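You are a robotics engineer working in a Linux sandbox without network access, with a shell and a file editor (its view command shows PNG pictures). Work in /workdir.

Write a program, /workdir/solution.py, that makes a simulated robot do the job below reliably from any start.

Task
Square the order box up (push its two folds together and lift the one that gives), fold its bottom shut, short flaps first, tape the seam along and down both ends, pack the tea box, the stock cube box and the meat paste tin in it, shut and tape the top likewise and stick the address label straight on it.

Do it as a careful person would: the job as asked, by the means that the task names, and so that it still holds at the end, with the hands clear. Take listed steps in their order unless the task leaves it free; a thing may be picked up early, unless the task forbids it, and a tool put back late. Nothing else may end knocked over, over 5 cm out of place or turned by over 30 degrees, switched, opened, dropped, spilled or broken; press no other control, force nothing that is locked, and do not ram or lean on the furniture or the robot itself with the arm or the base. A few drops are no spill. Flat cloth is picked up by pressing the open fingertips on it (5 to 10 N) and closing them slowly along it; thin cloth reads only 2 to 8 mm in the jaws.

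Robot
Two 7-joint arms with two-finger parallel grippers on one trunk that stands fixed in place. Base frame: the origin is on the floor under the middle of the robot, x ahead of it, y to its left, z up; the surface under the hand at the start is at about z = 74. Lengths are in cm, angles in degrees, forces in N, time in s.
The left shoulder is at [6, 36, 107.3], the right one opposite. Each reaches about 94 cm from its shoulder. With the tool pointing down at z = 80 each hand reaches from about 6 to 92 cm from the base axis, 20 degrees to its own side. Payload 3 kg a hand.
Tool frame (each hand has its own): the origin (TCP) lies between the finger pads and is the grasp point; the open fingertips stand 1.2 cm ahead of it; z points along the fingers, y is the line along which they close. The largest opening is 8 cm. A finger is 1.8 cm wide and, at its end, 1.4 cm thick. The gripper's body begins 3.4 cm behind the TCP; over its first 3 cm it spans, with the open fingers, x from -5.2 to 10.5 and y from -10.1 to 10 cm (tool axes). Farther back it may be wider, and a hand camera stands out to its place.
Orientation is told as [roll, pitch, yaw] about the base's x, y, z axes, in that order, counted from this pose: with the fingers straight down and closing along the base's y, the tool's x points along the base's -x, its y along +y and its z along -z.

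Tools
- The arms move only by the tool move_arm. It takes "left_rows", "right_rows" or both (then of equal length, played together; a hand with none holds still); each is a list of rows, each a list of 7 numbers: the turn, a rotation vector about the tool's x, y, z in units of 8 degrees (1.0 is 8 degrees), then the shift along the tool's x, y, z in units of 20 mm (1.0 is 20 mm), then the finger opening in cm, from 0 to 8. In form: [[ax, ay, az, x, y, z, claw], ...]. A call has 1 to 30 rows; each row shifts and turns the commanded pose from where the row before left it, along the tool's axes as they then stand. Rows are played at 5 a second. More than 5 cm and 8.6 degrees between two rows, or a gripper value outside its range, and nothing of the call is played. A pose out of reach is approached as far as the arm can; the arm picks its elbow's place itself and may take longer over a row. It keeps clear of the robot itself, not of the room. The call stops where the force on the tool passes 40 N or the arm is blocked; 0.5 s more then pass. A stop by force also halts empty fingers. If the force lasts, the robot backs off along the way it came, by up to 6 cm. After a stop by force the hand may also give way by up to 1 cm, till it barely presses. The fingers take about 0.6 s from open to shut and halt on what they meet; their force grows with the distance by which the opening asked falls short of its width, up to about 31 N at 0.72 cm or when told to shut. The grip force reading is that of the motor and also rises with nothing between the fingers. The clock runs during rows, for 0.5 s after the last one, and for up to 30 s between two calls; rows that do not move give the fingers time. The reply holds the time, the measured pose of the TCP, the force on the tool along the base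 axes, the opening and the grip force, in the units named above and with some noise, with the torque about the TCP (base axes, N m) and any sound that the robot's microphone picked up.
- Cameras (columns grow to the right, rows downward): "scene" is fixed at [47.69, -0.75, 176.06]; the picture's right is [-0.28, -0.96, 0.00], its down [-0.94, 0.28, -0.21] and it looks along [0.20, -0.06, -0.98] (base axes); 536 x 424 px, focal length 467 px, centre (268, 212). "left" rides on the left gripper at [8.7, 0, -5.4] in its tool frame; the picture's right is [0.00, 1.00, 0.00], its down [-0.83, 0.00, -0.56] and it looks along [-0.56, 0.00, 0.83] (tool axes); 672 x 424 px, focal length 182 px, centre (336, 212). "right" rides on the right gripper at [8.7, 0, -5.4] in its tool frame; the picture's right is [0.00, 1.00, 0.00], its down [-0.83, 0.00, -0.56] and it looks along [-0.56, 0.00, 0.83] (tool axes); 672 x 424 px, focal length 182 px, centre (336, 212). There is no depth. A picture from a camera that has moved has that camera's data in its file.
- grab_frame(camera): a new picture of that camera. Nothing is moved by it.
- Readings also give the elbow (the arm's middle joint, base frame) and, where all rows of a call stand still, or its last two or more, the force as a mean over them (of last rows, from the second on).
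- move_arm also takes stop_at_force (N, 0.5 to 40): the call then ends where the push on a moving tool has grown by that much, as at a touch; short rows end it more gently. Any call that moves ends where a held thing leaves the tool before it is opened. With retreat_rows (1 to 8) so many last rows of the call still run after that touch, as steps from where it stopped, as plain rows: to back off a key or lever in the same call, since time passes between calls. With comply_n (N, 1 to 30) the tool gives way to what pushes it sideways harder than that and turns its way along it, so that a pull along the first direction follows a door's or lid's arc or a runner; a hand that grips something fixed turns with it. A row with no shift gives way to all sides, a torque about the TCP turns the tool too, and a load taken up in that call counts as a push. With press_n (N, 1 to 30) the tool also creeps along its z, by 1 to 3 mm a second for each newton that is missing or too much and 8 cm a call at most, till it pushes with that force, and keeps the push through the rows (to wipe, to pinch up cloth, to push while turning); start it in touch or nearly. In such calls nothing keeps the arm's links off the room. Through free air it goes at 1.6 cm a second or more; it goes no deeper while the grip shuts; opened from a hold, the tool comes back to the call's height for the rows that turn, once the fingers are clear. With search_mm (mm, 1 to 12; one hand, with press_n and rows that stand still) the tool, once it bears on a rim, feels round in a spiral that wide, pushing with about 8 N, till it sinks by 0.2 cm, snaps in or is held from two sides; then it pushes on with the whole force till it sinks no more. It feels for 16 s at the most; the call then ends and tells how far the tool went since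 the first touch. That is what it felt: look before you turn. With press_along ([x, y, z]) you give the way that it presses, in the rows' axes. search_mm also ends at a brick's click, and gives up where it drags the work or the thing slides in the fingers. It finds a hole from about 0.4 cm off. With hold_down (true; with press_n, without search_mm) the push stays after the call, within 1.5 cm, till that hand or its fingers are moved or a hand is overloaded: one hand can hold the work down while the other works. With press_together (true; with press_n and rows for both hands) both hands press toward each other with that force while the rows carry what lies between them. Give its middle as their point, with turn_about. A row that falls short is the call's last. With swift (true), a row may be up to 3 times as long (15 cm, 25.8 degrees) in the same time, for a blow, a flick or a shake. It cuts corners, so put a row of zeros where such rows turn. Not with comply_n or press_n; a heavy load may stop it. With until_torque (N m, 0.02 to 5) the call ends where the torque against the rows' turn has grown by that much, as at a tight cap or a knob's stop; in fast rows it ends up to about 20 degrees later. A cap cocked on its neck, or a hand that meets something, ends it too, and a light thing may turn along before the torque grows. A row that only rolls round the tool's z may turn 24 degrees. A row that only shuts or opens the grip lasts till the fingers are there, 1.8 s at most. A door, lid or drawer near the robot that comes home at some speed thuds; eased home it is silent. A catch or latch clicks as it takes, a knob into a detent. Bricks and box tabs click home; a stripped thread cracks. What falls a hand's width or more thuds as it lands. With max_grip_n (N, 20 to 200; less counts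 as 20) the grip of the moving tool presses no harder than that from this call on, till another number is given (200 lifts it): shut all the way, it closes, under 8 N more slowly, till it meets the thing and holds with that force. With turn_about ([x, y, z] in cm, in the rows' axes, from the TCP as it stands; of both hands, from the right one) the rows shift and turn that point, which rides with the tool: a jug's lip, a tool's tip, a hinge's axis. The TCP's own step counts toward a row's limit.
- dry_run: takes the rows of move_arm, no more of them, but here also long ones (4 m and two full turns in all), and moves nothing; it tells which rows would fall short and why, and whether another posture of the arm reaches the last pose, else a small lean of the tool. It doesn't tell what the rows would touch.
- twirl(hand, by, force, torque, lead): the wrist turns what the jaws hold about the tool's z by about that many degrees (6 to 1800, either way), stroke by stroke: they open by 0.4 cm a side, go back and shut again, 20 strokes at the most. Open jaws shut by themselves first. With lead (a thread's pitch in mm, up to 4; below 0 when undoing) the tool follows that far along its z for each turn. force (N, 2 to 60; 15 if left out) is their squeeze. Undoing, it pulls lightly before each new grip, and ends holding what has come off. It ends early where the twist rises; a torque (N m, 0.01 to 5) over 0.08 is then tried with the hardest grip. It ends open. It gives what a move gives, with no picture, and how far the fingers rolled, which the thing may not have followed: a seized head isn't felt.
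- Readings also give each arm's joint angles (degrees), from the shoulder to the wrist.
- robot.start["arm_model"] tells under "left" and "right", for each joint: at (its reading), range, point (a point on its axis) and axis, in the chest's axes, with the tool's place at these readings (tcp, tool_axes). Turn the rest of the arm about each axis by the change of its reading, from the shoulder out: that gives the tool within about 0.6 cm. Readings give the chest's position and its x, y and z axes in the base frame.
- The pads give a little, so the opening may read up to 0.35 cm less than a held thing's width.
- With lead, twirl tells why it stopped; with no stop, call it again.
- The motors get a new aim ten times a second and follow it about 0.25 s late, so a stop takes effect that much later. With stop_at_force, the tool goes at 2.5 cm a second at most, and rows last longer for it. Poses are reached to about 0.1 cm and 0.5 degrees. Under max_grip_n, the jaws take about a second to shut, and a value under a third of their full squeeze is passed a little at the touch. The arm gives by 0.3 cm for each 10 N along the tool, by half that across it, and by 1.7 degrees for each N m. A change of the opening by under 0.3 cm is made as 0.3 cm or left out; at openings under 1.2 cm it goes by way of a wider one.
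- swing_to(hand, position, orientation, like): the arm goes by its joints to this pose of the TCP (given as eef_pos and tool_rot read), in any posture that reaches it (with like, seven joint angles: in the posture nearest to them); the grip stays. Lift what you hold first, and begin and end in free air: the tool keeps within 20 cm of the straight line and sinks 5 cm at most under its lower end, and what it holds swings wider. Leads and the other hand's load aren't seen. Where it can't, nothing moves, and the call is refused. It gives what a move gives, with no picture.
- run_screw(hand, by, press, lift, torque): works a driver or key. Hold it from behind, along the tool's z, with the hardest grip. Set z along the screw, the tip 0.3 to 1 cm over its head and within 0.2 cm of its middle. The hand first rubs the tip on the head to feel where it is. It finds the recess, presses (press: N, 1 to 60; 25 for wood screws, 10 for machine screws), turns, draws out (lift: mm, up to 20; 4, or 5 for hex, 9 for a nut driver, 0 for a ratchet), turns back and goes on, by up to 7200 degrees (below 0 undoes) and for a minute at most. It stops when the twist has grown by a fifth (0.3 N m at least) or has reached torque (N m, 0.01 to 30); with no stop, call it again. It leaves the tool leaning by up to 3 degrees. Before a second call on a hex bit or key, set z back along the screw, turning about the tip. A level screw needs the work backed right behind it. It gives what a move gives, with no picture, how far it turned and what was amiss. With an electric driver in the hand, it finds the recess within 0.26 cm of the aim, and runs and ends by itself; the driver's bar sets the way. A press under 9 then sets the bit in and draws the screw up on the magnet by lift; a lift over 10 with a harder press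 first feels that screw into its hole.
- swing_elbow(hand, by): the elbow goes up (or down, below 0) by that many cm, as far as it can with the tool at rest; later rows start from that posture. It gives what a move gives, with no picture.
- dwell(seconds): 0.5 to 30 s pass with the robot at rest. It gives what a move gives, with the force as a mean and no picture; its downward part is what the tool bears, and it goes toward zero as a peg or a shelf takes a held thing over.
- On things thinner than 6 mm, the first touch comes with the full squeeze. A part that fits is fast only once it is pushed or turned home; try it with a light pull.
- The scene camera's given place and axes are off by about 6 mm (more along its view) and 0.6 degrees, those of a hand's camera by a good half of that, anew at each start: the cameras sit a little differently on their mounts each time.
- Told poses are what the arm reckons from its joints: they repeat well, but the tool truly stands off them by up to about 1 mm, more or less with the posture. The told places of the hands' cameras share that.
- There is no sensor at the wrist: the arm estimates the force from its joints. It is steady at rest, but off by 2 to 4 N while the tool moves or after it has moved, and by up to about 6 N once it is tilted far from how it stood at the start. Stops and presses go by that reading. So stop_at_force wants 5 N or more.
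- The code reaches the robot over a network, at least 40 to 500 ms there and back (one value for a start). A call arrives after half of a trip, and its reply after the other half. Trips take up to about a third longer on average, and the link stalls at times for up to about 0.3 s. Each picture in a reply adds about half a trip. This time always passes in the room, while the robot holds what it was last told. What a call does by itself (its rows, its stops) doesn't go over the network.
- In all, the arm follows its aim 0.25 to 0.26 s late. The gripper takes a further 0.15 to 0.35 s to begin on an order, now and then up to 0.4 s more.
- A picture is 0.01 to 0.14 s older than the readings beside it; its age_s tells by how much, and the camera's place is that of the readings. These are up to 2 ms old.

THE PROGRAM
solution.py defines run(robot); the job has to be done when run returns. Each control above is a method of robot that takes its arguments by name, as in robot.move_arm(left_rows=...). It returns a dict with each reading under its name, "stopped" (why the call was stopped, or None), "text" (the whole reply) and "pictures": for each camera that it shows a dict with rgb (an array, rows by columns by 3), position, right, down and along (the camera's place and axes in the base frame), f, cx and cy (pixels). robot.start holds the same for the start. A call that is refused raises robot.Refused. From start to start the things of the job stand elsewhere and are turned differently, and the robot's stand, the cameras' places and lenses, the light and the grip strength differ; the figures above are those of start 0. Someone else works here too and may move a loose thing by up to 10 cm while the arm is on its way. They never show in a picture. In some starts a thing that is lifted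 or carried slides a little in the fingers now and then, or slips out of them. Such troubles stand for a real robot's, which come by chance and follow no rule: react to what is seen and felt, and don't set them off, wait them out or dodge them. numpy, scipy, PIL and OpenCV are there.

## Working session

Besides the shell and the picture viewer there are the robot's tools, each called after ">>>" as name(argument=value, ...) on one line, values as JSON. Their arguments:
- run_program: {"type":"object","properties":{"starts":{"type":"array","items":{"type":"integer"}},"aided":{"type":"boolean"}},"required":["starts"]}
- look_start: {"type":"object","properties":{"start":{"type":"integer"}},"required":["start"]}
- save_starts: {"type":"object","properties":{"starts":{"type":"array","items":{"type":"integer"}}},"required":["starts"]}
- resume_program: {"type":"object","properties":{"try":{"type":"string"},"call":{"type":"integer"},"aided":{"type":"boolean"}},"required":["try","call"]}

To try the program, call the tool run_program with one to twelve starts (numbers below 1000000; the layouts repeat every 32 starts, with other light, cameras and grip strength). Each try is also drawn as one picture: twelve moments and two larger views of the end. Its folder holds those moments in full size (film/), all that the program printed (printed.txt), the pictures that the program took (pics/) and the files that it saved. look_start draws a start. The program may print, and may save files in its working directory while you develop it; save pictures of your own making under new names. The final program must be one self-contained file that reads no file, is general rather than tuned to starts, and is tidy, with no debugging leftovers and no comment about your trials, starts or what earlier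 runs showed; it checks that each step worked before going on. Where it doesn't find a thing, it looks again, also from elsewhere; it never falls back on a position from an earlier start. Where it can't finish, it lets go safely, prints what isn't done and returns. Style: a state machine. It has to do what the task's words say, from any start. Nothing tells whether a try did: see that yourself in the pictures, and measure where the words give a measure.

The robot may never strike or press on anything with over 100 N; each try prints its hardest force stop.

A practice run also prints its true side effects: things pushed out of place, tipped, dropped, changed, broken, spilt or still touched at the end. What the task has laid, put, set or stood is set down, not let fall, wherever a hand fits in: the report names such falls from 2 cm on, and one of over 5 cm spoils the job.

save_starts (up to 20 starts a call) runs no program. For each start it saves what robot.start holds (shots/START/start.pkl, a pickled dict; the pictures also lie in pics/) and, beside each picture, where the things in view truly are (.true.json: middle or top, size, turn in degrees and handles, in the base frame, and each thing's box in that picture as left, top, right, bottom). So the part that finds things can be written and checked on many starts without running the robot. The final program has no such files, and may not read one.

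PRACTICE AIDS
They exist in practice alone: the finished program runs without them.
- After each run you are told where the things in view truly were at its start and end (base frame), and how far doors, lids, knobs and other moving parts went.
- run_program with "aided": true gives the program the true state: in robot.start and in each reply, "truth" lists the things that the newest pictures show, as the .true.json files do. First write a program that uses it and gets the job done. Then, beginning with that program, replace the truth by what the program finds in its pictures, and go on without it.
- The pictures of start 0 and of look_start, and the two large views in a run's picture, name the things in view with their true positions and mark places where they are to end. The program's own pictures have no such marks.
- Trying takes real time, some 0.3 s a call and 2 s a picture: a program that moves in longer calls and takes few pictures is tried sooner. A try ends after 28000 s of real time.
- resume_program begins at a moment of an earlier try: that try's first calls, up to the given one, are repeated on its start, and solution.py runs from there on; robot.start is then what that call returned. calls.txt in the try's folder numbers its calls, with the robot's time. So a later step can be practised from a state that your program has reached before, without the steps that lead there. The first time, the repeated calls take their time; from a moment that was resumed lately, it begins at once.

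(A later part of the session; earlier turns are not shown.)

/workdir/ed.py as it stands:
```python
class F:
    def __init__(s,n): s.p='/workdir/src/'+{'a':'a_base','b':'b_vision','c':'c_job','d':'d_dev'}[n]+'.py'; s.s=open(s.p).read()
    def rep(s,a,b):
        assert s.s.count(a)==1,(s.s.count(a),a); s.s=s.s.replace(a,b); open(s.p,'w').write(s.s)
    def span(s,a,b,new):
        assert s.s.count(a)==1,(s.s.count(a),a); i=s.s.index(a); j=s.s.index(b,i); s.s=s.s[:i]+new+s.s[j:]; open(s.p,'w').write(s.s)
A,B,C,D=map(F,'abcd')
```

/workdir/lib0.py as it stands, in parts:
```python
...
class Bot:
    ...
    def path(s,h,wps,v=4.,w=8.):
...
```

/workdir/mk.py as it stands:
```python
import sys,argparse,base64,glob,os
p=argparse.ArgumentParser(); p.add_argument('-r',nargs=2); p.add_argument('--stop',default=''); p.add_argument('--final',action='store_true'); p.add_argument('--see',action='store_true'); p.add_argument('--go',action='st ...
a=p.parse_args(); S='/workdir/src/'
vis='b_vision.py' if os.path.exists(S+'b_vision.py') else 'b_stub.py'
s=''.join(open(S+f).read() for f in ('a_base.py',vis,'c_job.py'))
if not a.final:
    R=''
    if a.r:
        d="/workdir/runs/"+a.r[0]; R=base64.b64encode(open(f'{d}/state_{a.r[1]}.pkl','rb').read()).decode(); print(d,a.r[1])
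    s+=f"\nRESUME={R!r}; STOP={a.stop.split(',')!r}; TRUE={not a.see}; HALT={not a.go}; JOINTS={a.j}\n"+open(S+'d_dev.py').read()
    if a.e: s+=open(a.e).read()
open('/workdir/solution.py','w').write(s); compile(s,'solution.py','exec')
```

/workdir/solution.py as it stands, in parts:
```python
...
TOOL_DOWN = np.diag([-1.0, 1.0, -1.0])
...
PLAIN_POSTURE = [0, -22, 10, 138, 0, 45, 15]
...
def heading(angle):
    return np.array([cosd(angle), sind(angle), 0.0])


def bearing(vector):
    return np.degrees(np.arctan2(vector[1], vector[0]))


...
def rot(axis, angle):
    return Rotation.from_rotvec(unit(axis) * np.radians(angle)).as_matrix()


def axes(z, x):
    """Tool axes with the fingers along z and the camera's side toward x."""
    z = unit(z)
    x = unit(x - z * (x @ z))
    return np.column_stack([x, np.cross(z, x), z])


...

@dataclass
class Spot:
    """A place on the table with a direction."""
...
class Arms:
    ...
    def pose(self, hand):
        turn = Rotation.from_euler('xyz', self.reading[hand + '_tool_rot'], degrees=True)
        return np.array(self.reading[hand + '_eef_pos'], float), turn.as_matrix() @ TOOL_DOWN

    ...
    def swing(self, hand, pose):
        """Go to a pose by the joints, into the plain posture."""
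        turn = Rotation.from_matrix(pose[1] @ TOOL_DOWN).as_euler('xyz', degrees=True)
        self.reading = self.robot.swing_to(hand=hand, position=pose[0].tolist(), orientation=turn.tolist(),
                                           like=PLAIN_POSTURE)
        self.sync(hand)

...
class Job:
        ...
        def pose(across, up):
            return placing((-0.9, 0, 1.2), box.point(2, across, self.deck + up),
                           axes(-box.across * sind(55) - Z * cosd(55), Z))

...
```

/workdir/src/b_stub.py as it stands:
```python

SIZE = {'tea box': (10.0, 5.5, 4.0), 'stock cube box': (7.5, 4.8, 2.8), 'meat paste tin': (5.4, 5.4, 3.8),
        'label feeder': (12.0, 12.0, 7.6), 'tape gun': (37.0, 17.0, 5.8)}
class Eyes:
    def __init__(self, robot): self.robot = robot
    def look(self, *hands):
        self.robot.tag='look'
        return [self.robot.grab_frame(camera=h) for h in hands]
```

```bash
cd /workdir; cat > t.py <<'E'
from ed import *
A.rep("""        turn = Rotation.from_matrix(pose[1] @ TOOL_DOWN).as_euler('xyz', degrees=True)
        self.reading = self.robot.swing_to(hand=hand, position=pose[0].tolist(), orientation=turn.tolist(),
                                           like=PLAIN_POSTURE)
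""","""        self.reading = self.robot.swing_to(hand=hand, position=pose[0].tolist(),
                                           orientation=roll_pitch_yaw(pose[1] @ TOOL_DOWN), like=PLAIN_POSTURE)
""")
A.rep("""@dataclass
class Spot:""","""def roll_pitch_yaw(turn):
    yaw = bearing(turn[:, 0])
    rest = rot(Z, -yaw) @ turn
    return [float(angle) for angle in (-bearing(rest[1, 1:]), -bearing(rest[::2, 0]), yaw)]


@dataclass
class Spot:""")
E
python t.py; python mk.py --final; python - <<'E'
import sys; sys.path.insert(0,'/workdir')
from solution import *
worst=0
Rs=list(Rotation.random(500).as_matrix())+[axes(heading(a),Z)@TOOL_DOWN for a in range(0,360,17)]+[axes(heading(a),-Z)@TOOL_DOWN for a in range(0,360,17)]
for R in Rs:
    worst=max(worst,np.abs(Rotation.from_euler('xyz',roll_pitch_yaw(R),degrees=True).as_matrix()-R).max())
print(worst)
E
awk 'length>120' solution.py | wc -l; wc -l solution.py; cp solution.py v/cand_116.py
```

```text
7.216449660063518e-16
0
1855 solution.py
```

>>> run_program(starts=[224,225,226,227,228,229,230,231,232,233,234,235])

```text
start 224: the program ran to its end; ended at 390 s after 220 calls; force stops 0; side effects: none; picture: runs/116_start224/film.png
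truly, at the start (base frame, cm): order box middle [66.7, -2.2, 74.2], turned -97.0 degrees; tea box middle [49.4, 14.6, 76.0], turned -91.0 degrees; order box inside top [62.3, -1.6, 82.8], turned -97.0 degrees; stock cube box middle [72.5, -39.1, 75.4], turned 44.0 degrees; meat paste tin middle [61.5, -39.4, 75.9], turned 167.0 degrees; address label middle [55.6, 28.2, 81.5], turned -74.0 degrees; label feeder middle [58.1, 28.9, 77.7], turned -74.0 degrees; order box left bottom flap middle [58.2, 2.5, 74.9], turned to 0.0 degrees (shut 90.0, open 0.0); order box back wall middle [64.5, -19.0, 75.2], turned to 178.0 degrees (shut 90.0, open 0.0); order box front bottom flap middle [57.4, -1.0, 74.2], turned to 0.0 degrees (shut 90.0, open 0.0); order box back bottom flap middle [55.2, -17.8, 75.2], turned to 0.0 degrees (shut 90.0, open 0.0); red tape gun middle [70.7, -56.0, 76.9], turned 13.0 degrees; order box back top flap middle [73.8, -20.2, 75.2], turned to 0.0 degrees (shut 90.0, open 0.0); order box left wall middle [67.1, 1.3, 74.9], turned to 2.0 degrees (shut 90.0, open 0.0); order box left top flap middle [76.0, 0.2, 74.9], turned to 0.0 degrees (shut 90.0, open 0.0)
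truly, at the end (base frame, cm): order box middle [60.2, -17.6, 87.6], turned -12.0 degrees; tea box middle [49.4, 14.6, 76.0], turned -91.0 degrees; stock cube box middle [72.5, -39.1, 75.4], turned 44.0 degrees; meat paste tin middle [61.5, -39.4, 75.9], turned 167.0 degrees; address label middle [55.6, 28.2, 81.5], turned -74.0 degrees; order box front bottom flap middle [60.9, -14.6, 95.7], turned to 45.9 degrees (shut 90.0, open 0.0); order box back bottom flap middle [63.9, -3.8, 95.7], turned to 45.7 degrees (shut 90.0, open 0.0); order box left bottom flap middle [54.6, -7.7, 92.0], turned to 94.4 degrees (shut 90.0, open 0.0); order box left wall middle [50.5, -6.6, 87.6], turned to 87.7 degrees (shut 90.0, open 0.0); order box back wall middle [64.5, -0.8, 87.6], turned to 92.3 degrees (shut 90.0, open 0.0); order box right bottom flap middle [70.1, -10.7, 91.8], turned to 96.6 degrees (shut 90.0, open 0.0); order box front top flap middle [60.2, -17.5, 78.3], turned to 1.1 degrees (shut 90.0, open 0.0); order box left top flap middle [50.5, -6.6, 78.7], turned to 0.0 degrees (shut 90.0, open 0.0); label feeder middle [58.1, 28.9, 77.7], turned -74.0 degrees; order box back top flap middle [64.5, -0.8, 78.3], turned to 0.3 degrees (shut 90.0, open 0.0)
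truly, parts that move: order box left bottom flap turns from 90 (shut) to 0 (open) degrees: 0 at the start, 0 to 158.9 on the way, 94.4 at the end; order box back wall turns from 90 (shut) to 0 (open) degrees: 178 at the start, 47.5 to 178 on the way, 92.3 at the end; order box front bottom flap turns from 90 (shut) to 0 (open) degrees: 0 at the start, -0.2 to 90.5 on the way, 45.9 at the end; order box back bottom flap turns from 90 (shut) to 0 (open) degrees: 0 at the start, 0 to 90.5 on the way, 45.7 at the end; order box back top flap turns from 90 (shut) to 0 (open) degrees: 0 at the start, 0 to 0.7 on the way, 0.3 at the end; order box left wall turns from 90 (shut) to 0 (open) degrees: 2 at the start, 2 to 132.5 on the way, 87.7 at the end; order box left top flap turns from 90 (shut) to 0 (open) degrees: 0 at the start, 0 to 0 on the way, 0 at the end; order box right wall turns from 90 (shut) to 0 (open) degrees: 2 at the start, 2 to 132.5 on the way, 87.7 at the end
tape: stopped in row 5 (right hand): the held thing left the tool; the commanded pose is now the measured one
tape: there is no room to take the tape gun
tape: there is no room to take the tape gun
tape: there is no room to take the tape gun
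tape: there is no room to take the tape gun
tape: there is no room to take the tape gun
tape: there is no room to take the tape gun
tape: there is no room to take the tape gun
tape: there is no room to take the tape gun
tape: there is no room to take the tape gun
Not done: tape the bottom, pack the goods, fold the top shut, tape the top, stick the label on, put the tape gun back

start 225: the program ran to its end; ended at 916 s after 548 calls; force stops 0; side effects: none; picture: runs/116_start225/film.png
truly, at the start (base frame, cm): tea box middle [72.0, 21.3, 76.0], turned -172.0 degrees; order box inside top [68.9, 4.0, 82.8], turned -93.0 degrees; stock cube box middle [82.9, -30.7, 75.4], turned -84.0 degrees; meat paste tin middle [61.4, -29.2, 75.9], turned -83.0 degrees; address label middle [67.1, 33.9, 81.5], turned -52.0 degrees; order box back bottom flap middle [63.0, -12.7, 75.2], turned to 0.0 degrees (shut 90.0, open 0.0); order box right bottom flap middle [63.2, -16.2, 74.5], turned to -0.0 degrees (shut 90.0, open 0.0); order box back wall middle [72.4, -13.2, 75.2], turned to 178.0 degrees (shut 90.0, open 0.0); order box right wall middle [72.2, -16.8, 74.5], turned to 2.0 degrees (shut 90.0, open 0.0); order box right top flap middle [81.2, -17.3, 74.5], turned to -0.0 degrees (shut 90.0, open 0.0); order box back top flap middle [81.8, -13.8, 75.2], turned to 0.0 degrees (shut 90.0, open 0.0); label feeder middle [69.2, 35.5, 77.7], turned -52.0 degrees; order box left bottom flap middle [64.6, 7.7, 74.9], turned to 0.0 degrees (shut 90.0, open 0.0); order box front bottom flap middle [64.0, 4.3, 74.2], turned to 0.0 degrees (shut 90.0, open 0.0); order box left wall middle [73.6, 7.2, 74.9], turned to 2.0 degrees (shut 90.0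, open 0.0); order box front top flap middle [82.8, 3.2, 74.2], turned to 0.0 degrees (shut 90.0, open 0.0)
truly, at the end (base frame, cm): order box middle [60.7, -16.5, 79.2], turned 167.0 degrees; address label middle [64.4, -4.0, 84.5], turned -104.0 degrees; order box right top flap middle [54.6, -6.0, 83.9], turned to 90.0 degrees (shut 90.0, open 0.0); order box front top flap middle [61.6, -12.2, 84.3], turned to 90.2 degrees (shut 90.0, open 0.0); order box back top flap middle [62.9, -3.6, 84.3], turned to 90.3 degrees (shut 90.0, open 0.0); order box right wall middle [50.4, -5.2, 79.2], turned to 87.8 degrees (shut 90.0, open 0.0); order box back wall middle [63.9, 0.6, 79.2], turned to 92.2 degrees (shut 90.0, open 0.0); order box left top flap middle [69.9, -9.8, 83.6], turned to 93.8 degrees (shut 90.0, open 0.0); order box back bottom flap middle [62.9, -3.6, 74.2], turned to 90.0 degrees (shut 90.0, open 0.0)
truly, parts that move: order box back bottom flap turns from 90 (shut) to 0 (open) degrees: 0 at the start, 0 to 90.4 on the way, 90 at the end; order box right bottom flap turns from 90 (shut) to 0 (open) degrees: -0 at the start, -0 to 166.7 on the way, 89.7 at the end; order box back wall turns from 90 (shut) to 0 (open) degrees: 178 at the start, 47.5 to 178 on the way, 92.2 at the end; order box right wall turns from 90 (shut) to 0 (open) degrees: 2 at the start, 2 to 132.5 on the way, 87.8 at the end; order box right top flap turns from 90 (shut) to 0 (open) degrees: -0 at the start, -0 to 154 on the way, 90 at the end; order box back top flap turns from 90 (shut) to 0 (open) degrees: 0 at the start, -0.4 to 90.3 on the way, 90.3 at the end; order box left bottom flap turns from 90 (shut) to 0 (open) degrees: 0 at the start, 0 to 154.1 on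 the way, 89.7 at the end; order box front bottom flap turns from 90 (shut) to 0 (open) degrees: 0 at the start, -0.2 to 90.3 on the way, 90 at the end
pack: the jaws missed the meat paste tin
pack: stopped in row 9 (left hand): the held thing left the tool; the commanded pose is now the measured one
pack: the tea box slipped from the jaws
The order is packed, taped and labelled.

start 226: the program ran to its end; ended at 865 s after 488 calls; force stops 0; side effects: none; picture: runs/116_start226/film.png
truly, at the start (base frame, cm): order box middle [66.0, 3.9, 74.2], turned -78.0 degrees; tea box middle [62.3, 26.2, 76.0], turned -25.0 degrees; order box inside top [61.6, 3.0, 82.8], turned -78.0 degrees; stock cube box middle [71.2, -34.9, 75.4], turned -179.0 degrees; meat paste tin middle [55.9, -30.9, 75.9], turned -151.0 degrees; address label middle [80.3, 27.4, 81.5], turned -104.0 degrees; order box left wall middle [65.3, 7.3, 74.9], turned to 2.0 degrees (shut 90.0, open 0.0); order box left bottom flap middle [56.5, 5.5, 74.9], turned to 0.0 degrees (shut 90.0, open 0.0); order box left top flap middle [74.1, 9.1, 74.9], turned to 0.0 degrees (shut 90.0, open 0.0); order box front bottom flap middle [56.8, 2.0, 74.2], turned to 0.0 degrees (shut 90.0, open 0.0); label feeder middle [82.8, 26.7, 77.7], turned -104.0 degrees; order box right bottom flap middle [61.3, -18.0, 74.5], turned to -0.0 degrees (shut 90.0, open 0.0); order box back bottom flap middle [60.2, -14.7, 75.2], turned to 0.0 degrees (shut 90.0, open 0.0); order box front top flap middle [75.2, 5.7, 74.2], turned to 0.0 degrees (shut 90.0, open 0.0); order box right wall middle [70.1, -16.2, 74.5], turned to 2.0 degrees (shut 90.0, open 0.0); order box back wall middle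 [69.4, -12.8, 75.2], turned to 178.0 degrees (shut 90.0, open 0.0)
truly, at the end (base frame, cm): order box middle [60.3, -16.6, 79.2], turned 167.0 degrees; address label middle [63.6, -3.7, 84.5], turned -103.0 degrees; order box front top flap middle [61.2, -12.4, 84.3], turned to 90.1 degrees (shut 90.0, open 0.0); order box right top flap middle [54.2, -6.2, 83.7], turned to 92.4 degrees (shut 90.0, open 0.0); order box back top flap middle [62.5, -3.7, 84.3], turned to 90.3 degrees (shut 90.0, open 0.0); order box right wall middle [50.0, -5.4, 79.2], turned to 87.8 degrees (shut 90.0, open 0.0); order box back wall middle [63.4, 0.5, 79.2], turned to 92.2 degrees (shut 90.0, open 0.0); order box left top flap middle [69.5, -9.9, 83.8], turned to 91.6 degrees (shut 90.0, open 0.0)
truly, parts that move: order box left wall turns from 90 (shut) to 0 (open) degrees: 2 at the start, 2 to 132.8 on the way, 87.8 at the end; order box left bottom flap turns from 90 (shut) to 0 (open) degrees: 0 at the start, 0 to 159.9 on the way, 89.7 at the end; order box left top flap turns from 90 (shut) to 0 (open) degrees: 0 at the start, 0 to 159.4 on the way, 91.6 at the end; order box front bottom flap turns from 90 (shut) to 0 (open) degrees: 0 at the start, -0.1 to 90.3 on the way, 90 at the end; order box right bottom flap turns from 90 (shut) to 0 (open) degrees: -0 at the start, -0 to 162.6 on the way, 89.7 at the end; order box back bottom flap turns from 90 (shut) to 0 (open) degrees: 0 at the start, 0 to 90.4 on the way, 90 at the end; order box front top flap turns from 90 (shut) to 0 (open) degrees: 0 at the start, -0.8 to 90.3 on the way, 90.1 at the end; order box right wall turns from 90 (shut) to 0 (open) degrees: 2 at the start, 2 to 132.8 on the way, 87.8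 at the end
pack: stopped in row 7 (left hand): the held thing left the tool; the commanded pose is now the measured one
The order is packed, taped and labelled.

start 227: the program ran to its end; ended at 809 s after 454 calls; force stops 0; side effects: none; picture: runs/116_start227/film.png
truly, at the start (base frame, cm): order box middle [58.6, -5.2, 74.2], turned -84.0 degrees; tea box middle [54.5, 20.3, 76.0], turned 1.0 degrees; order box inside top [54.2, -5.7, 82.8], turned -84.0 degrees; stock cube box middle [69.7, -36.7, 75.4], turned 3.0 degrees; meat paste tin middle [54.3, -42.4, 75.9], turned 104.0 degrees; address label middle [81.0, 15.6, 81.5], turned -84.0 degrees; order box back bottom flap middle [51.2, -23.1, 75.2], turned to 0.0 degrees (shut 90.0, open 0.0); label feeder middle [83.6, 15.9, 77.7], turned -84.0 degrees; order box back wall middle [60.6, -22.1, 75.2], turned to 178.0 degrees (shut 90.0, open 0.0); order box left top flap middle [67.2, -0.7, 74.9], turned to 0.0 degrees (shut 90.0, open 0.0); red tape gun middle [66.1, -59.2, 76.9], turned -5.0 degrees; order box back top flap middle [69.9, -21.0, 75.2], turned to 0.0 degrees (shut 90.0, open 0.0); order box left wall middle [58.2, -1.7, 74.9], turned to 2.0 degrees (shut 90.0, open 0.0); order box front top flap middle [68.0, -4.1, 74.2], turned to 0.0 degrees (shut 90.0, open 0.0); order box left bottom flap middle [49.3, -2.7, 74.9], turned to 0.0 degrees (shut 90.0, open 0.0); order box front bottom flap middle [49.3, -6.3, 74.2], turned to 0.0 degrees (shut 90.0, open 0.0)
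truly, at the end (base frame, cm): order box middle [60.0, -18.2, 79.2], turned 169.0 degrees; address label middle [63.7, -5.4, 84.5], turned -102.0 degrees; order box front top flap middle [60.9, -13.9, 84.3], turned to 90.1 degrees (shut 90.0, open 0.0); order box right top flap middle [53.8, -8.0, 83.9], turned to 90.0 degrees (shut 90.0, open 0.0); order box back top flap middle [62.2, -5.3, 84.3], turned to 90.3 degrees (shut 90.0, open 0.0); order box back wall middle [63.0, -1.1, 79.2], turned to 91.2 degrees (shut 90.0, open 0.0); order box right wall middle [49.6, -7.3, 79.2], turned to 88.8 degrees (shut 90.0, open 0.0)
truly, parts that move: order box back bottom flap turns from 90 (shut) to 0 (open) degrees: 0 at the start, 0 to 90.4 on the way, 90 at the end; order box back wall turns from 90 (shut) to 0 (open) degrees: 178 at the start, 47.5 to 178 on the way, 91.2 at the end; order box left top flap turns from 90 (shut) to 0 (open) degrees: 0 at the start, 0 to 172 on the way, 98.9 at the end; order box back top flap turns from 90 (shut) to 0 (open) degrees: 0 at the start, 0 to 90.3 on the way, 90.3 at the end; order box left wall turns from 90 (shut) to 0 (open) degrees: 2 at the start, 2 to 132.5 on the way, 88.8 at the end; order box front top flap turns from 90 (shut) to 0 (open) degrees: 0 at the start, -1 to 90.3 on the way, 90.1 at the end; order box left bottom flap turns from 90 (shut) to 0 (open) degrees: 0 at the start, 0 to 158 on the way, 89.7 at the end; order box front bottom flap turns from 90 (shut) to 0 (open) degrees: 0 at the start, -0.1 to 90.4 on the way, 90 at the end
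The order is packed, taped and labelled.

start 228: the program ran to its end; ended at 891 s after 435 calls; force stops 0; side effects: none; picture: runs/116_start228/film.png
truly, at the start (base frame, cm): order box middle [60.1, -8.7, 74.2], turned -77.0 degrees; tea box middle [53.5, 12.3, 76.0], turned -19.0 degrees; order box inside top [55.7, -9.7, 82.8], turned -77.0 degrees; stock cube box middle [68.8, -40.1, 75.4], turned 12.0 degrees; meat paste tin middle [49.6, -42.1, 75.9], turned -101.0 degrees; address label middle [73.6, 16.8, 81.5], turned -88.0 degrees; label feeder middle [76.2, 16.9, 77.7], turned -88.0 degrees; order box back bottom flap middle [54.7, -27.3, 75.2], turned to 0.0 degrees (shut 90.0, open 0.0); order box right bottom flap middle [55.8, -30.6, 74.5], turned to -0.0 degrees (shut 90.0, open 0.0); order box back wall middle [63.8, -25.3, 75.2], turned to 178.0 degrees (shut 90.0, open 0.0); order box right wall middle [64.6, -28.7, 74.5], turned to 2.0 degrees (shut 90.0, open 0.0); order box back top flap middle [73.0, -23.2, 75.2], turned to 0.0 degrees (shut 90.0, open 0.0); order box right top flap middle [73.4, -26.7, 74.5], turned to -0.0 degrees (shut 90.0, open 0.0); order box left top flap middle [68.1, -3.3, 74.9], turned to 0.0 degrees (shut 90.0, open 0.0); order box front bottom flap middle [50.9, -10.7, 74.2], turned to 0.0 degrees (shut 90.0, open 0.0); order box left wall middle [59.3, -5.2, 74.9], turned to 2.0 degrees (shut 90.0, open 0.0)
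truly, at the end (base frame, cm): order box middle [61.1, -18.3, 79.2], turned 165.0 degrees; address label middle [65.7, -5.6, 84.5], turned -106.0 degrees; order box right top flap middle [55.6, -7.6, 83.7], turned to 92.5 degrees (shut 90.0, open 0.0); order box front top flap middle [62.3, -14.1, 84.3], turned to 90.1 degrees (shut 90.0, open 0.0); order box back top flap middle [64.0, -5.5, 84.3], turned to 90.3 degrees (shut 90.0, open 0.0); order box right wall middle [51.4, -6.6, 79.2], turned to 87.8 degrees (shut 90.0, open 0.0); order box back wall middle [65.1, -1.4, 79.2], turned to 92.2 degrees (shut 90.0, open 0.0); order box left top flap middle [70.7, -12.0, 83.6], turned to 93.9 degrees (shut 90.0, open 0.0); label feeder middle [76.2, 16.9, 77.7], turned -88.0 degrees
truly, parts that move: order box back bottom flap turns from 90 (shut) to 0 (open) degrees: 0 at the start, 0 to 90.4 on the way, 90 at the end; order box right bottom flap turns from 90 (shut) to 0 (open) degrees: -0 at the start, -0 to 164.2 on the way, 89.7 at the end; order box back wall turns from 90 (shut) to 0 (open) degrees: 178 at the start, 48 to 178 on the way, 92.2 at the end; order box right wall turns from 90 (shut) to 0 (open) degrees: 2 at the start, 2 to 132 on the way, 87.8 at the end; order box back top flap turns from 90 (shut) to 0 (open) degrees: 0 at the start, -0.2 to 90.3 on the way, 90.3 at the end; order box right top flap turns from 90 (shut) to 0 (open) degrees: -0 at the start, -0 to 158.7 on the way, 92.5 at the end; order box left top flap turns from 90 (shut) to 0 (open) degrees: 0 at the start, 0 to 160.7 on the way, 93.9 at the end; order box front bottom flap turns from 90 (shut) to 0 (open) degrees: 0 at the start, -0.2 to 90.4 on the way, 90 at the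 end
The order is packed, taped and labelled.

start 229: the program ran to its end; ended at 930 s after 477 calls; force stops 0; side effects: none; picture: runs/116_start229/film.png
truly, at the start (base frame, cm): order box middle [70.2, 3.6, 74.2], turned -81.0 degrees; tea box middle [76.8, 41.4, 76.0], turned 133.0 degrees; order box inside top [65.8, 2.9, 82.8], turned -81.0 degrees; stock cube box middle [82.5, -30.4, 75.4], turned 27.0 degrees; meat paste tin middle [66.6, -32.1, 75.9], turned -68.0 degrees; address label middle [71.6, 24.7, 81.5], turned -78.0 degrees; order box back bottom flap middle [63.6, -14.7, 75.2], turned to 0.0 degrees (shut 90.0, open 0.0); order box right bottom flap middle [64.6, -18.1, 74.5], turned to -0.0 degrees (shut 90.0, open 0.0); order box back wall middle [72.9, -13.2, 75.2], turned to 178.0 degrees (shut 90.0, open 0.0); order box right wall middle [73.4, -16.7, 74.5], turned to 2.0 degrees (shut 90.0, open 0.0); label feeder middle [74.1, 25.2, 77.7], turned -78.0 degrees; order box left bottom flap middle [60.8, 5.6, 74.9], turned to 0.0 degrees (shut 90.0, open 0.0); order box right top flap middle [82.3, -15.3, 74.5], turned to -0.0 degrees (shut 90.0, open 0.0); order box back top flap middle [82.2, -11.7, 75.2], turned to 0.0 degrees (shut 90.0, open 0.0); order box left wall middle [69.6, 7.0, 74.9], turned to 2.0 degrees (shut 90.0, open 0.0); order box front bottom flap middle [60.9, 2.1, 74.2], turned to 0.0 degrees (shut 90.0, open 0.0)
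truly, at the end (base frame, cm): order box middle [59.5, -15.3, 79.2], turned 177.0 degrees; address label middle [60.7, -2.5, 84.6], turned -95.0 degrees; order box back top flap middle [59.6, -2.3, 84.3], turned to 90.3 degrees (shut 90.0, open 0.0); order box front top flap middle [59.8, -11.0, 84.3], turned to 90.1 degrees (shut 90.0, open 0.0); order box right top flap middle [51.9, -6.0, 83.9], turned to 90.8 degrees (shut 90.0, open 0.0); order box back wall middle [59.9, 2.1, 79.2], turned to 92.3 degrees (shut 90.0, open 0.0); order box right wall middle [47.5, -5.9, 79.2], turned to 87.7 degrees (shut 90.0, open 0.0); order box left top flap middle [67.6, -7.2, 83.7], turned to 92.5 degrees (shut 90.0, open 0.0); order box back bottom flap middle [59.6, -2.3, 74.2], turned to 90.0 degrees (shut 90.0, open 0.0); label feeder middle [74.1, 25.2, 77.7], turned -78.0 degrees
truly, parts that move: order box back bottom flap turns from 90 (shut) to 0 (open) degrees: 0 at the start, -1.5 to 90.3 on the way, 90 at the end; order box right bottom flap turns from 90 (shut) to 0 (open) degrees: -0 at the start, -0 to 168.8 on the way, 89.7 at the end; order box back wall turns from 90 (shut) to 0 (open) degrees: 178 at the start, 48.1 to 178 on the way, 92.3 at the end; order box right wall turns from 90 (shut) to 0 (open) degrees: 2 at the start, 2 to 131.9 on the way, 87.7 at the end; order box left bottom flap turns from 90 (shut) to 0 (open) degrees: 0 at the start, 0 to 149.1 on the way, 89.7 at the end; order box right top flap turns from 90 (shut) to 0 (open) degrees: -0 at the start, -0.2 to 157.2 on the way, 90.8 at the end; order box back top flap turns from 90 (shut) to 0 (open) degrees: 0 at the start, -0.8 to 90.3 on the way, 90.3 at the end; order box left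 wall turns from 90 (shut) to 0 (open) degrees: 2 at the start, 2 to 131.9 on the way, 87.7 at the end
The order is packed, taped and labelled.

start 230: the program ran to its end; ended at 840 s after 450 calls; force stops 0; side effects: none; picture: runs/116_start230/film.png
truly, at the start (base frame, cm): order box middle [63.8, 9.2, 74.2], turned -94.0 degrees; tea box middle [52.8, 44.2, 76.0], turned -25.0 degrees; order box inside top [59.4, 9.5, 82.8], turned -94.0 degrees; stock cube box middle [62.1, -28.2, 75.4], turned 156.0 degrees; meat paste tin middle [53.3, -22.1, 75.9], turned -85.0 degrees; address label middle [72.5, 41.3, 81.5], turned -117.0 degrees; label feeder middle [74.8, 40.1, 77.7], turned -117.0 degrees; order box back bottom flap middle [53.2, -7.0, 75.2], turned to 0.0 degrees (shut 90.0, open 0.0); order box back wall middle [62.6, -7.7, 75.2], turned to 178.0 degrees (shut 90.0, open 0.0); order box right wall middle [62.3, -11.3, 74.5], turned to 2.0 degrees (shut 90.0, open 0.0); order box back top flap middle [71.9, -8.4, 75.2], turned to 0.0 degrees (shut 90.0, open 0.0); order box right top flap middle [71.3, -11.9, 74.5], turned to -0.0 degrees (shut 90.0, open 0.0); order box left bottom flap middle [55.1, 13.4, 74.9], turned to 0.0 degrees (shut 90.0, open 0.0); order box front bottom flap middle [54.5, 9.9, 74.2], turned to 0.0 degrees (shut 90.0, open 0.0); order box left wall middle [64.1, 12.7, 74.9], turned to 2.0 degrees (shut 90.0, open 0.0); order box front top flap middle [73.2, 8.5, 74.2], turned to 0.0 degrees (shut 90.0, open 0.0)
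truly, at the end (base frame, cm): order box middle [60.7, -17.7, 79.2], turned 166.0 degrees; address label middle [64.5, -5.2, 84.5], turned -105.0 degrees; order box front top flap middle [61.7, -13.5, 84.3], turned to 90.1 degrees (shut 90.0, open 0.0); order box right top flap middle [55.0, -7.3, 83.9], turned to 90.0 degrees (shut 90.0, open 0.0); order box back top flap middle [63.6, -5.0, 84.3], turned to 90.2 degrees (shut 90.0, open 0.0); order box right wall middle [50.8, -6.3, 79.2], turned to 89.1 degrees (shut 90.0, open 0.0); order box back wall middle [64.6, -0.8, 79.2], turned to 90.9 degrees (shut 90.0, open 0.0); order box left top flap middle [70.3, -11.2, 83.2], turned to 99.4 degrees (shut 90.0, open 0.0)
truly, parts that move: order box back bottom flap turns from 90 (shut) to 0 (open) degrees: 0 at the start, 0 to 90.5 on the way, 90 at the end; order box back wall turns from 90 (shut) to 0 (open) degrees: 178 at the start, 48.2 to 178 on the way, 90.9 at the end; order box right wall turns from 90 (shut) to 0 (open) degrees: 2 at the start, 2 to 131.8 on the way, 89.1 at the end; order box back top flap turns from 90 (shut) to 0 (open) degrees: 0 at the start, 0 to 90.3 on the way, 90.2 at the end; order box right top flap turns from 90 (shut) to 0 (open) degrees: -0 at the start, -0 to 137.2 on the way, 90 at the end; order box left bottom flap turns from 90 (shut) to 0 (open) degrees: 0 at the start, 0 to 160.4 on the way, 89.7 at the end; order box front bottom flap turns from 90 (shut) to 0 (open) degrees: 0 at the start, -0.1 to 90.4 on the way, 90 at the end; order box left wall turns from 90 (shut) to 0 (open) degrees: 2 at the start, 2 to 131.8 on the way, 89.1 at the end
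fold_short_flaps: the short flaps jammed
The order is packed, taped and labelled.

start 231: the program ran to its end; ended at 923 s after 486 calls; force stops 1, the hardest at 40 N; side effects: none; picture: runs/116_start231/film.png
truly, at the start (base frame, cm): order box middle [70.2, -9.1, 74.2], turned -83.0 degrees; tea box middle [72.1, 8.7, 76.0], turned -6.0 degrees; order box inside top [65.7, -9.7, 82.8], turned -83.0 degrees; stock cube box middle [66.4, -42.8, 75.4], turned 24.0 degrees; meat paste tin middle [55.2, -36.8, 75.9], turned -89.0 degrees; address label middle [86.1, 17.7, 81.5], turned -82.0 degrees; order box back bottom flap middle [63.1, -27.2, 75.2], turned to 0.0 degrees (shut 90.0, open 0.0); order box right bottom flap middle [63.9, -30.6, 74.5], turned to -0.0 degrees (shut 90.0, open 0.0); order box back wall middle [72.4, -26.0, 75.2], turned to 178.0 degrees (shut 90.0, open 0.0); order box right wall middle [72.8, -29.5, 74.5], turned to 2.0 degrees (shut 90.0, open 0.0); label feeder middle [88.7, 18.1, 77.7], turned -82.0 degrees; order box front bottom flap middle [60.9, -10.3, 74.2], turned to 0.0 degrees (shut 90.0, open 0.0); order box left bottom flap middle [60.8, -6.8, 74.9], turned to 0.0 degrees (shut 90.0, open 0.0); order box left wall middle [69.7, -5.6, 74.9], turned to 2.0 degrees (shut 90.0, open 0.0); order box back top flap middle [81.7, -24.7, 75.2], turned to 0.0 degrees (shut 90.0, open 0.0); order box right top flap middle [81.7, -28.3, 74.5], turned to -0.0 degrees (shut 90.0, open 0.0)
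truly, at the end (base frame, cm): order box middle [60.3, -17.3, 79.2], turned 167.0 degrees; address label middle [63.5, -4.4, 84.5], turned -104.0 degrees; order box right top flap middle [54.5, -6.9, 83.9], turned to 90.0 degrees (shut 90.0, open 0.0); order box front top flap middle [61.3, -13.1, 84.3], turned to 90.1 degrees (shut 90.0, open 0.0); order box back top flap middle [62.9, -4.5, 84.3], turned to 90.2 degrees (shut 90.0, open 0.0); order box right wall middle [50.2, -6.0, 79.2], turned to 88.8 degrees (shut 90.0, open 0.0); order box back wall middle [63.9, -0.3, 79.2], turned to 91.2 degrees (shut 90.0, open 0.0); order box left top flap middle [69.8, -10.7, 83.2], turned to 99.1 degrees (shut 90.0, open 0.0)
truly, parts that move: order box back bottom flap turns from 90 (shut) to 0 (open) degrees: 0 at the start, 0 to 90.4 on the way, 90 at the end; order box right bottom flap turns from 90 (shut) to 0 (open) degrees: -0 at the start, -0 to 164.4 on the way, 89.7 at the end; order box back wall turns from 90 (shut) to 0 (open) degrees: 178 at the start, 47.5 to 178 on the way, 91.2 at the end; order box right wall turns from 90 (shut) to 0 (open) degrees: 2 at the start, 2 to 132.5 on the way, 88.8 at the end; order box front bottom flap turns from 90 (shut) to 0 (open) degrees: 0 at the start, 0 to 90.3 on the way, 90 at the end; order box left bottom flap turns from 90 (shut) to 0 (open) degrees: 0 at the start, 0 to 156.3 on the way, 89.7 at the end; order box left wall turns from 90 (shut) to 0 (open) degrees: 2 at the start, 2 to 132.5 on the way, 88.8 at the end; order box back top flap turns from 90 (shut) to 0 (open) degrees: 0 at the start, 0 to 90.3 on the way, 90.2 at the end
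square: the fingers met something on their way to the folds
The order is packed, taped and labelled.

start 232: the program ran to its end; ended at 980 s after 552 calls; force stops 0; side effects: none; picture: runs/116_start232/film.png
truly, at the start (base frame, cm): order box middle [73.5, -10.5, 74.2], turned -90.0 degrees; tea box middle [64.7, 9.7, 76.0], turned -168.0 degrees; order box inside top [69.0, -10.5, 82.8], turned -90.0 degrees; stock cube box middle [82.0, -43.8, 75.4], turned 167.0 degrees; meat paste tin middle [65.0, -44.1, 75.9], turned 93.0 degrees; address label middle [79.5, 18.0, 81.5], turned -90.0 degrees; order box back bottom flap middle [64.1, -27.5, 75.2], turned to 0.0 degrees (shut 90.0, open 0.0); order box right bottom flap middle [64.5, -31.0, 74.5], turned to -0.0 degrees (shut 90.0, open 0.0); label feeder middle [82.1, 18.0, 77.7], turned -90.0 degrees; order box right wall middle [73.5, -31.0, 74.5], turned to 2.0 degrees (shut 90.0, open 0.0); order box back wall middle [73.5, -27.5, 75.2], turned to 178.0 degrees (shut 90.0, open 0.0); order box left bottom flap middle [64.5, -7.0, 74.9], turned to 0.0 degrees (shut 90.0, open 0.0); order box front bottom flap middle [64.1, -10.5, 74.2], turned to 0.0 degrees (shut 90.0, open 0.0); order box left wall middle [73.5, -7.0, 74.9], turned to 2.0 degrees (shut 90.0, open 0.0); order box right top flap middle [82.5, -31.0, 74.5], turned to -0.0 degrees (shut 90.0, open 0.0); order box back top flap middle [82.9, -27.5, 75.2], turned to 0.0 degrees (shut 90.0, open 0.0)
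truly, at the end (base frame, cm): order box middle [59.9, -16.4, 79.2], turned 167.0 degrees; address label middle [63.4, -3.7, 84.5], turned -103.0 degrees; order box front top flap middle [60.9, -12.2, 84.3], turned to 90.2 degrees (shut 90.0, open 0.0); order box right top flap middle [53.9, -5.9, 83.8], turned to 91.1 degrees (shut 90.0, open 0.0); order box back top flap middle [62.3, -3.5, 84.3], turned to 90.3 degrees (shut 90.0, open 0.0); order box right wall middle [49.7, -5.1, 79.2], turned to 87.8 degrees (shut 90.0, open 0.0); order box back wall middle [63.2, 0.7, 79.2], turned to 92.2 degrees (shut 90.0, open 0.0); order box left top flap middle [69.2, -9.8, 83.8], turned to 91.7 degrees (shut 90.0, open 0.0)
truly, parts that move: order box back bottom flap turns from 90 (shut) to 0 (open) degrees: 0 at the start, 0 to 90.3 on the way, 90 at the end; order box right bottom flap turns from 90 (shut) to 0 (open) degrees: -0 at the start, -0 to 160.4 on the way, 89.7 at the end; order box right wall turns from 90 (shut) to 0 (open) degrees: 2 at the start, 2 to 132.7 on the way, 87.8 at the end; order box back wall turns from 90 (shut) to 0 (open) degrees: 178 at the start, 47.3 to 178 on the way, 92.2 at the end; order box left bottom flap turns from 90 (shut) to 0 (open) degrees: 0 at the start, 0 to 161.5 on the way, 89.7 at the end; order box front bottom flap turns from 90 (shut) to 0 (open) degrees: 0 at the start, 0 to 90.4 on the way, 90 at the end; order box left wall turns from 90 (shut) to 0 (open) degrees: 2 at the start, 2 to 132.7 on the way, 87.8 at the end; order box right top flap turns from 90 (shut) to 0 (open) degrees: -0 at the start, -0 to 159.2 on the way, 91.1 at the end
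pack: the meat paste tin slipped from the jaws
tape: the tape gun has slid down in the jaws
The order is packed, taped and labelled.

start 233: the program ran to its end; ended at 1062 s after 514 calls; force stops 0; side effects: none; picture: runs/116_start233/film.png
truly, at the start (base frame, cm): order box middle [68.8, 6.1, 74.2], turned -87.0 degrees; tea box middle [64.5, 25.8, 76.0], turned 159.0 degrees; order box inside top [64.4, 5.9, 82.8], turned -87.0 degrees; stock cube box middle [80.6, -26.5, 75.4], turned 6.0 degrees; meat paste tin middle [61.0, -27.3, 75.9], turned -90.0 degrees; address label middle [81.2, 32.4, 81.5], turned -59.0 degrees; order box left bottom flap middle [59.7, 9.2, 74.9], turned to 0.0 degrees (shut 90.0, open 0.0); order box back bottom flap middle [60.2, -11.3, 75.2], turned to 0.0 degrees (shut 90.0, open 0.0); order box front bottom flap middle [59.4, 5.7, 74.2], turned to 0.0 degrees (shut 90.0, open 0.0); order box left wall middle [68.7, 9.6, 74.9], turned to 2.0 degrees (shut 90.0, open 0.0); order box back wall middle [69.6, -10.8, 75.2], turned to 178.0 degrees (shut 90.0, open 0.0); order box left top flap middle [77.6, 10.0, 74.9], turned to 0.0 degrees (shut 90.0, open 0.0); order box back top flap middle [78.9, -10.4, 75.2], turned to 0.0 degrees (shut 90.0, open 0.0); label feeder middle [83.4, 33.7, 77.7], turned -59.0 degrees; red tape gun middle [70.9, -40.2, 76.9], turned -4.0 degrees; order box front top flap middle [78.2, 6.5, 74.2], turned to 0.0 degrees (shut 90.0, open 0.0)
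truly, at the end (base frame, cm): order box middle [58.3, -16.2, 79.2], turned 173.0 degrees; address label middle [61.3, -3.2, 84.6], turned -97.0 degrees; order box back top flap middle [59.6, -3.2, 84.3], turned to 90.3 degrees (shut 90.0, open 0.0); order box front top flap middle [58.9, -12.0, 84.3], turned to 90.1 degrees (shut 90.0, open 0.0); order box right top flap middle [51.5, -6.5, 83.9], turned to 90.0 degrees (shut 90.0, open 0.0); order box back wall middle [60.2, 1.0, 79.2], turned to 91.2 degrees (shut 90.0, open 0.0); order box right wall middle [47.2, -6.1, 79.2], turned to 88.8 degrees (shut 90.0, open 0.0); red tape gun middle [70.9, -40.2, 76.9], turned -5.0 degrees
truly, parts that move: order box left bottom flap turns from 90 (shut) to 0 (open) degrees: 0 at the start, 0 to 160.2 on the way, 89.7 at the end; order box back bottom flap turns from 90 (shut) to 0 (open) degrees: 0 at the start, 0 to 90.5 on the way, 90 at the end; order box front bottom flap turns from 90 (shut) to 0 (open) degrees: 0 at the start, 0 to 90.4 on the way, 90 at the end; order box left wall turns from 90 (shut) to 0 (open) degrees: 2 at the start, 2 to 131.9 on the way, 88.8 at the end; order box back wall turns from 90 (shut) to 0 (open) degrees: 178 at the start, 48.1 to 178 on the way, 91.2 at the end; order box left top flap turns from 90 (shut) to 0 (open) degrees: 0 at the start, 0 to 171 on the way, 98.7 at the end; order box back top flap turns from 90 (shut) to 0 (open) degrees: 0 at the start, -0.3 to 90.3 on the way, 90.3 at the end; order box front top flap turns from 90 (shut) to 0 (open) degrees: 0 at the start, -1.2 to 90.3 on the way, 90.1 at the end
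tape: stopped in row 14 (right hand): the held thing left the tool; the commanded pose is now the measured one
tape: the tape gun did not lie where the hand could take it
The order is packed, taped and labelled.

start 234: the program ran to its end; ended at 854 s after 505 calls; force stops 0; side effects: none; picture: runs/116_start234/film.png
truly, at the start (base frame, cm): tea box middle [60.4, 22.0, 76.0], turned -101.0 degrees; order box inside top [59.0, -0.5, 82.8], turned -90.0 degrees; stock cube box middle [66.0, -36.5, 75.4], turned -4.0 degrees; meat paste tin middle [55.1, -35.9, 75.9], turned -54.0 degrees; address label middle [69.5, 28.0, 81.5], turned -90.0 degrees; order box back bottom flap middle [54.1, -17.5, 75.2], turned to 0.0 degrees (shut 90.0, open 0.0); order box right bottom flap middle [54.5, -21.0, 74.5], turned to -0.0 degrees (shut 90.0, open 0.0); order box back wall middle [63.5, -17.5, 75.2], turned to 178.0 degrees (shut 90.0, open 0.0); order box right wall middle [63.5, -21.0, 74.5], turned to 2.0 degrees (shut 90.0, open 0.0); label feeder middle [72.1, 28.0, 77.7], turned -90.0 degrees; order box left bottom flap middle [54.5, 3.0, 74.9], turned to 0.0 degrees (shut 90.0, open 0.0); order box back top flap middle [72.9, -17.5, 75.2], turned to 0.0 degrees (shut 90.0, open 0.0); order box right top flap middle [72.5, -21.0, 74.5], turned to -0.0 degrees (shut 90.0, open 0.0); order box left wall middle [63.5, 3.0, 74.9], turned to 2.0 degrees (shut 90.0, open 0.0); order box front bottom flap middle [54.1, -0.5, 74.2], turned to 0.0 degrees (shut 90.0, open 0.0); order box left top flap middle [72.5, 3.0, 74.9], turned to 0.0 degrees (shut 90.0, open 0.0)
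truly, at the end (base frame, cm): order box middle [60.0, -16.4, 79.2], turned 168.0 degrees; address label middle [62.9, -3.6, 84.5], turned -103.0 degrees; order box front top flap middle [60.9, -12.2, 84.3], turned to 90.1 degrees (shut 90.0, open 0.0); order box right top flap middle [53.8, -6.1, 83.9], turned to 90.3 degrees (shut 90.0, open 0.0); order box back top flap middle [62.0, -3.5, 84.3], turned to 90.3 degrees (shut 90.0, open 0.0); order box back wall middle [62.9, 0.7, 79.2], turned to 92.2 degrees (shut 90.0, open 0.0); order box right wall middle [49.5, -5.3, 79.2], turned to 87.8 degrees (shut 90.0, open 0.0); label feeder middle [72.1, 28.0, 77.7], turned -90.0 degrees
truly, parts that move: order box back bottom flap turns from 90 (shut) to 0 (open) degrees: 0 at the start, 0 to 90.4 on the way, 90 at the end; order box right bottom flap turns from 90 (shut) to 0 (open) degrees: -0 at the start, -0 to 165.3 on the way, 89.7 at the end; order box back wall turns from 90 (shut) to 0 (open) degrees: 178 at the start, 47.6 to 178 on the way, 92.2 at the end; order box right wall turns from 90 (shut) to 0 (open) degrees: 2 at the start, 2 to 132.4 on the way, 87.8 at the end; order box left bottom flap turns from 90 (shut) to 0 (open) degrees: 0 at the start, 0 to 158.8 on the way, 89.7 at the end; order box back top flap turns from 90 (shut) to 0 (open) degrees: 0 at the start, 0 to 90.3 on the way, 90.3 at the end; order box right top flap turns from 90 (shut) to 0 (open) degrees: -0 at the start, -0 to 157.8 on the way, 90.3 at the end; order box left wall turns from 90 (shut) to 0 (open) degrees: 2 at the start, 2 to 132.4 on the way, 87.8 at the end
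tape: the tape gun slipped from the jaws
The order is packed, taped and labelled.

start 235: the program ran to its end; ended at 848 s after 442 calls; force stops 0; side effects: none; picture: runs/116_start235/film.png
truly, at the start (base frame, cm): order box middle [63.6, -3.6, 74.2], turned -91.0 degrees; tea box middle [62.0, 28.1, 76.0], turned 120.0 degrees; order box inside top [59.2, -3.5, 82.8], turned -91.0 degrees; stock cube box middle [70.6, -36.4, 75.4], turned 149.0 degrees; meat paste tin middle [56.2, -38.4, 75.9], turned -24.0 degrees; address label middle [75.2, 21.9, 81.5], turned -112.0 degrees; order box back wall middle [63.4, -20.6, 75.2], turned to 178.0 degrees (shut 90.0, open 0.0); order box back bottom flap middle [54.0, -20.4, 75.2], turned to 0.0 degrees (shut 90.0, open 0.0); order box right wall middle [63.3, -24.1, 74.5], turned to 2.0 degrees (shut 90.0, open 0.0); order box right bottom flap middle [54.3, -23.9, 74.5], turned to -0.0 degrees (shut 90.0, open 0.0); label feeder middle [77.6, 20.9, 77.7], turned -112.0 degrees; order box back top flap middle [72.7, -20.7, 75.2], turned to 0.0 degrees (shut 90.0, open 0.0); order box front bottom flap middle [54.2, -3.4, 74.2], turned to 0.0 degrees (shut 90.0, open 0.0); order box left wall middle [63.7, -0.1, 74.9], turned to 2.0 degrees (shut 90.0, open 0.0); order box left bottom flap middle [54.7, 0.1, 74.9], turned to 0.0 degrees (shut 90.0, open 0.0); order box front top flap middle [73.0, -3.7, 74.2], turned to 0.0 degrees (shut 90.0, open 0.0)
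truly, at the end (base frame, cm): order box middle [61.2, -16.4, 79.2], turned 166.0 degrees; address label middle [65.1, -4.1, 84.5], turned -105.0 degrees; order box front top flap middle [62.2, -12.2, 84.3], turned to 90.2 degrees (shut 90.0, open 0.0); order box right top flap middle [55.3, -5.8, 83.8], turned to 91.0 degrees (shut 90.0, open 0.0); order box back top flap middle [63.6, -3.5, 84.3], turned to 90.3 degrees (shut 90.0, open 0.0); order box right wall middle [51.0, -5.0, 79.2], turned to 87.7 degrees (shut 90.0, open 0.0); order box back wall middle [64.6, 0.7, 79.2], turned to 92.3 degrees (shut 90.0, open 0.0)
truly, parts that move: order box back wall turns from 90 (shut) to 0 (open) degrees: 178 at the start, 47.2 to 178 on the way, 92.3 at the end; order box back bottom flap turns from 90 (shut) to 0 (open) degrees: 0 at the start, -0.1 to 90.4 on the way, 90 at the end; order box right wall turns from 90 (shut) to 0 (open) degrees: 2 at the start, 2 to 132.8 on the way, 87.7 at the end; order box right bottom flap turns from 90 (shut) to 0 (open) degrees: -0 at the start, -0 to 164.6 on the way, 89.7 at the end; order box back top flap turns from 90 (shut) to 0 (open) degrees: 0 at the start, 0 to 90.3 on the way, 90.3 at the end; order box front bottom flap turns from 90 (shut) to 0 (open) degrees: 0 at the start, -0.1 to 90.3 on the way, 90 at the end; order box left wall turns from 90 (shut) to 0 (open) degrees: 2 at the start, 2 to 132.8 on the way, 87.7 at the end; order box left bottom flap turns from 90 (shut) to 0 (open) degrees: 0 at the start, 0 to 154.9 on the way, 89.7 at the end
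The order is packed, taped and labelled.
```

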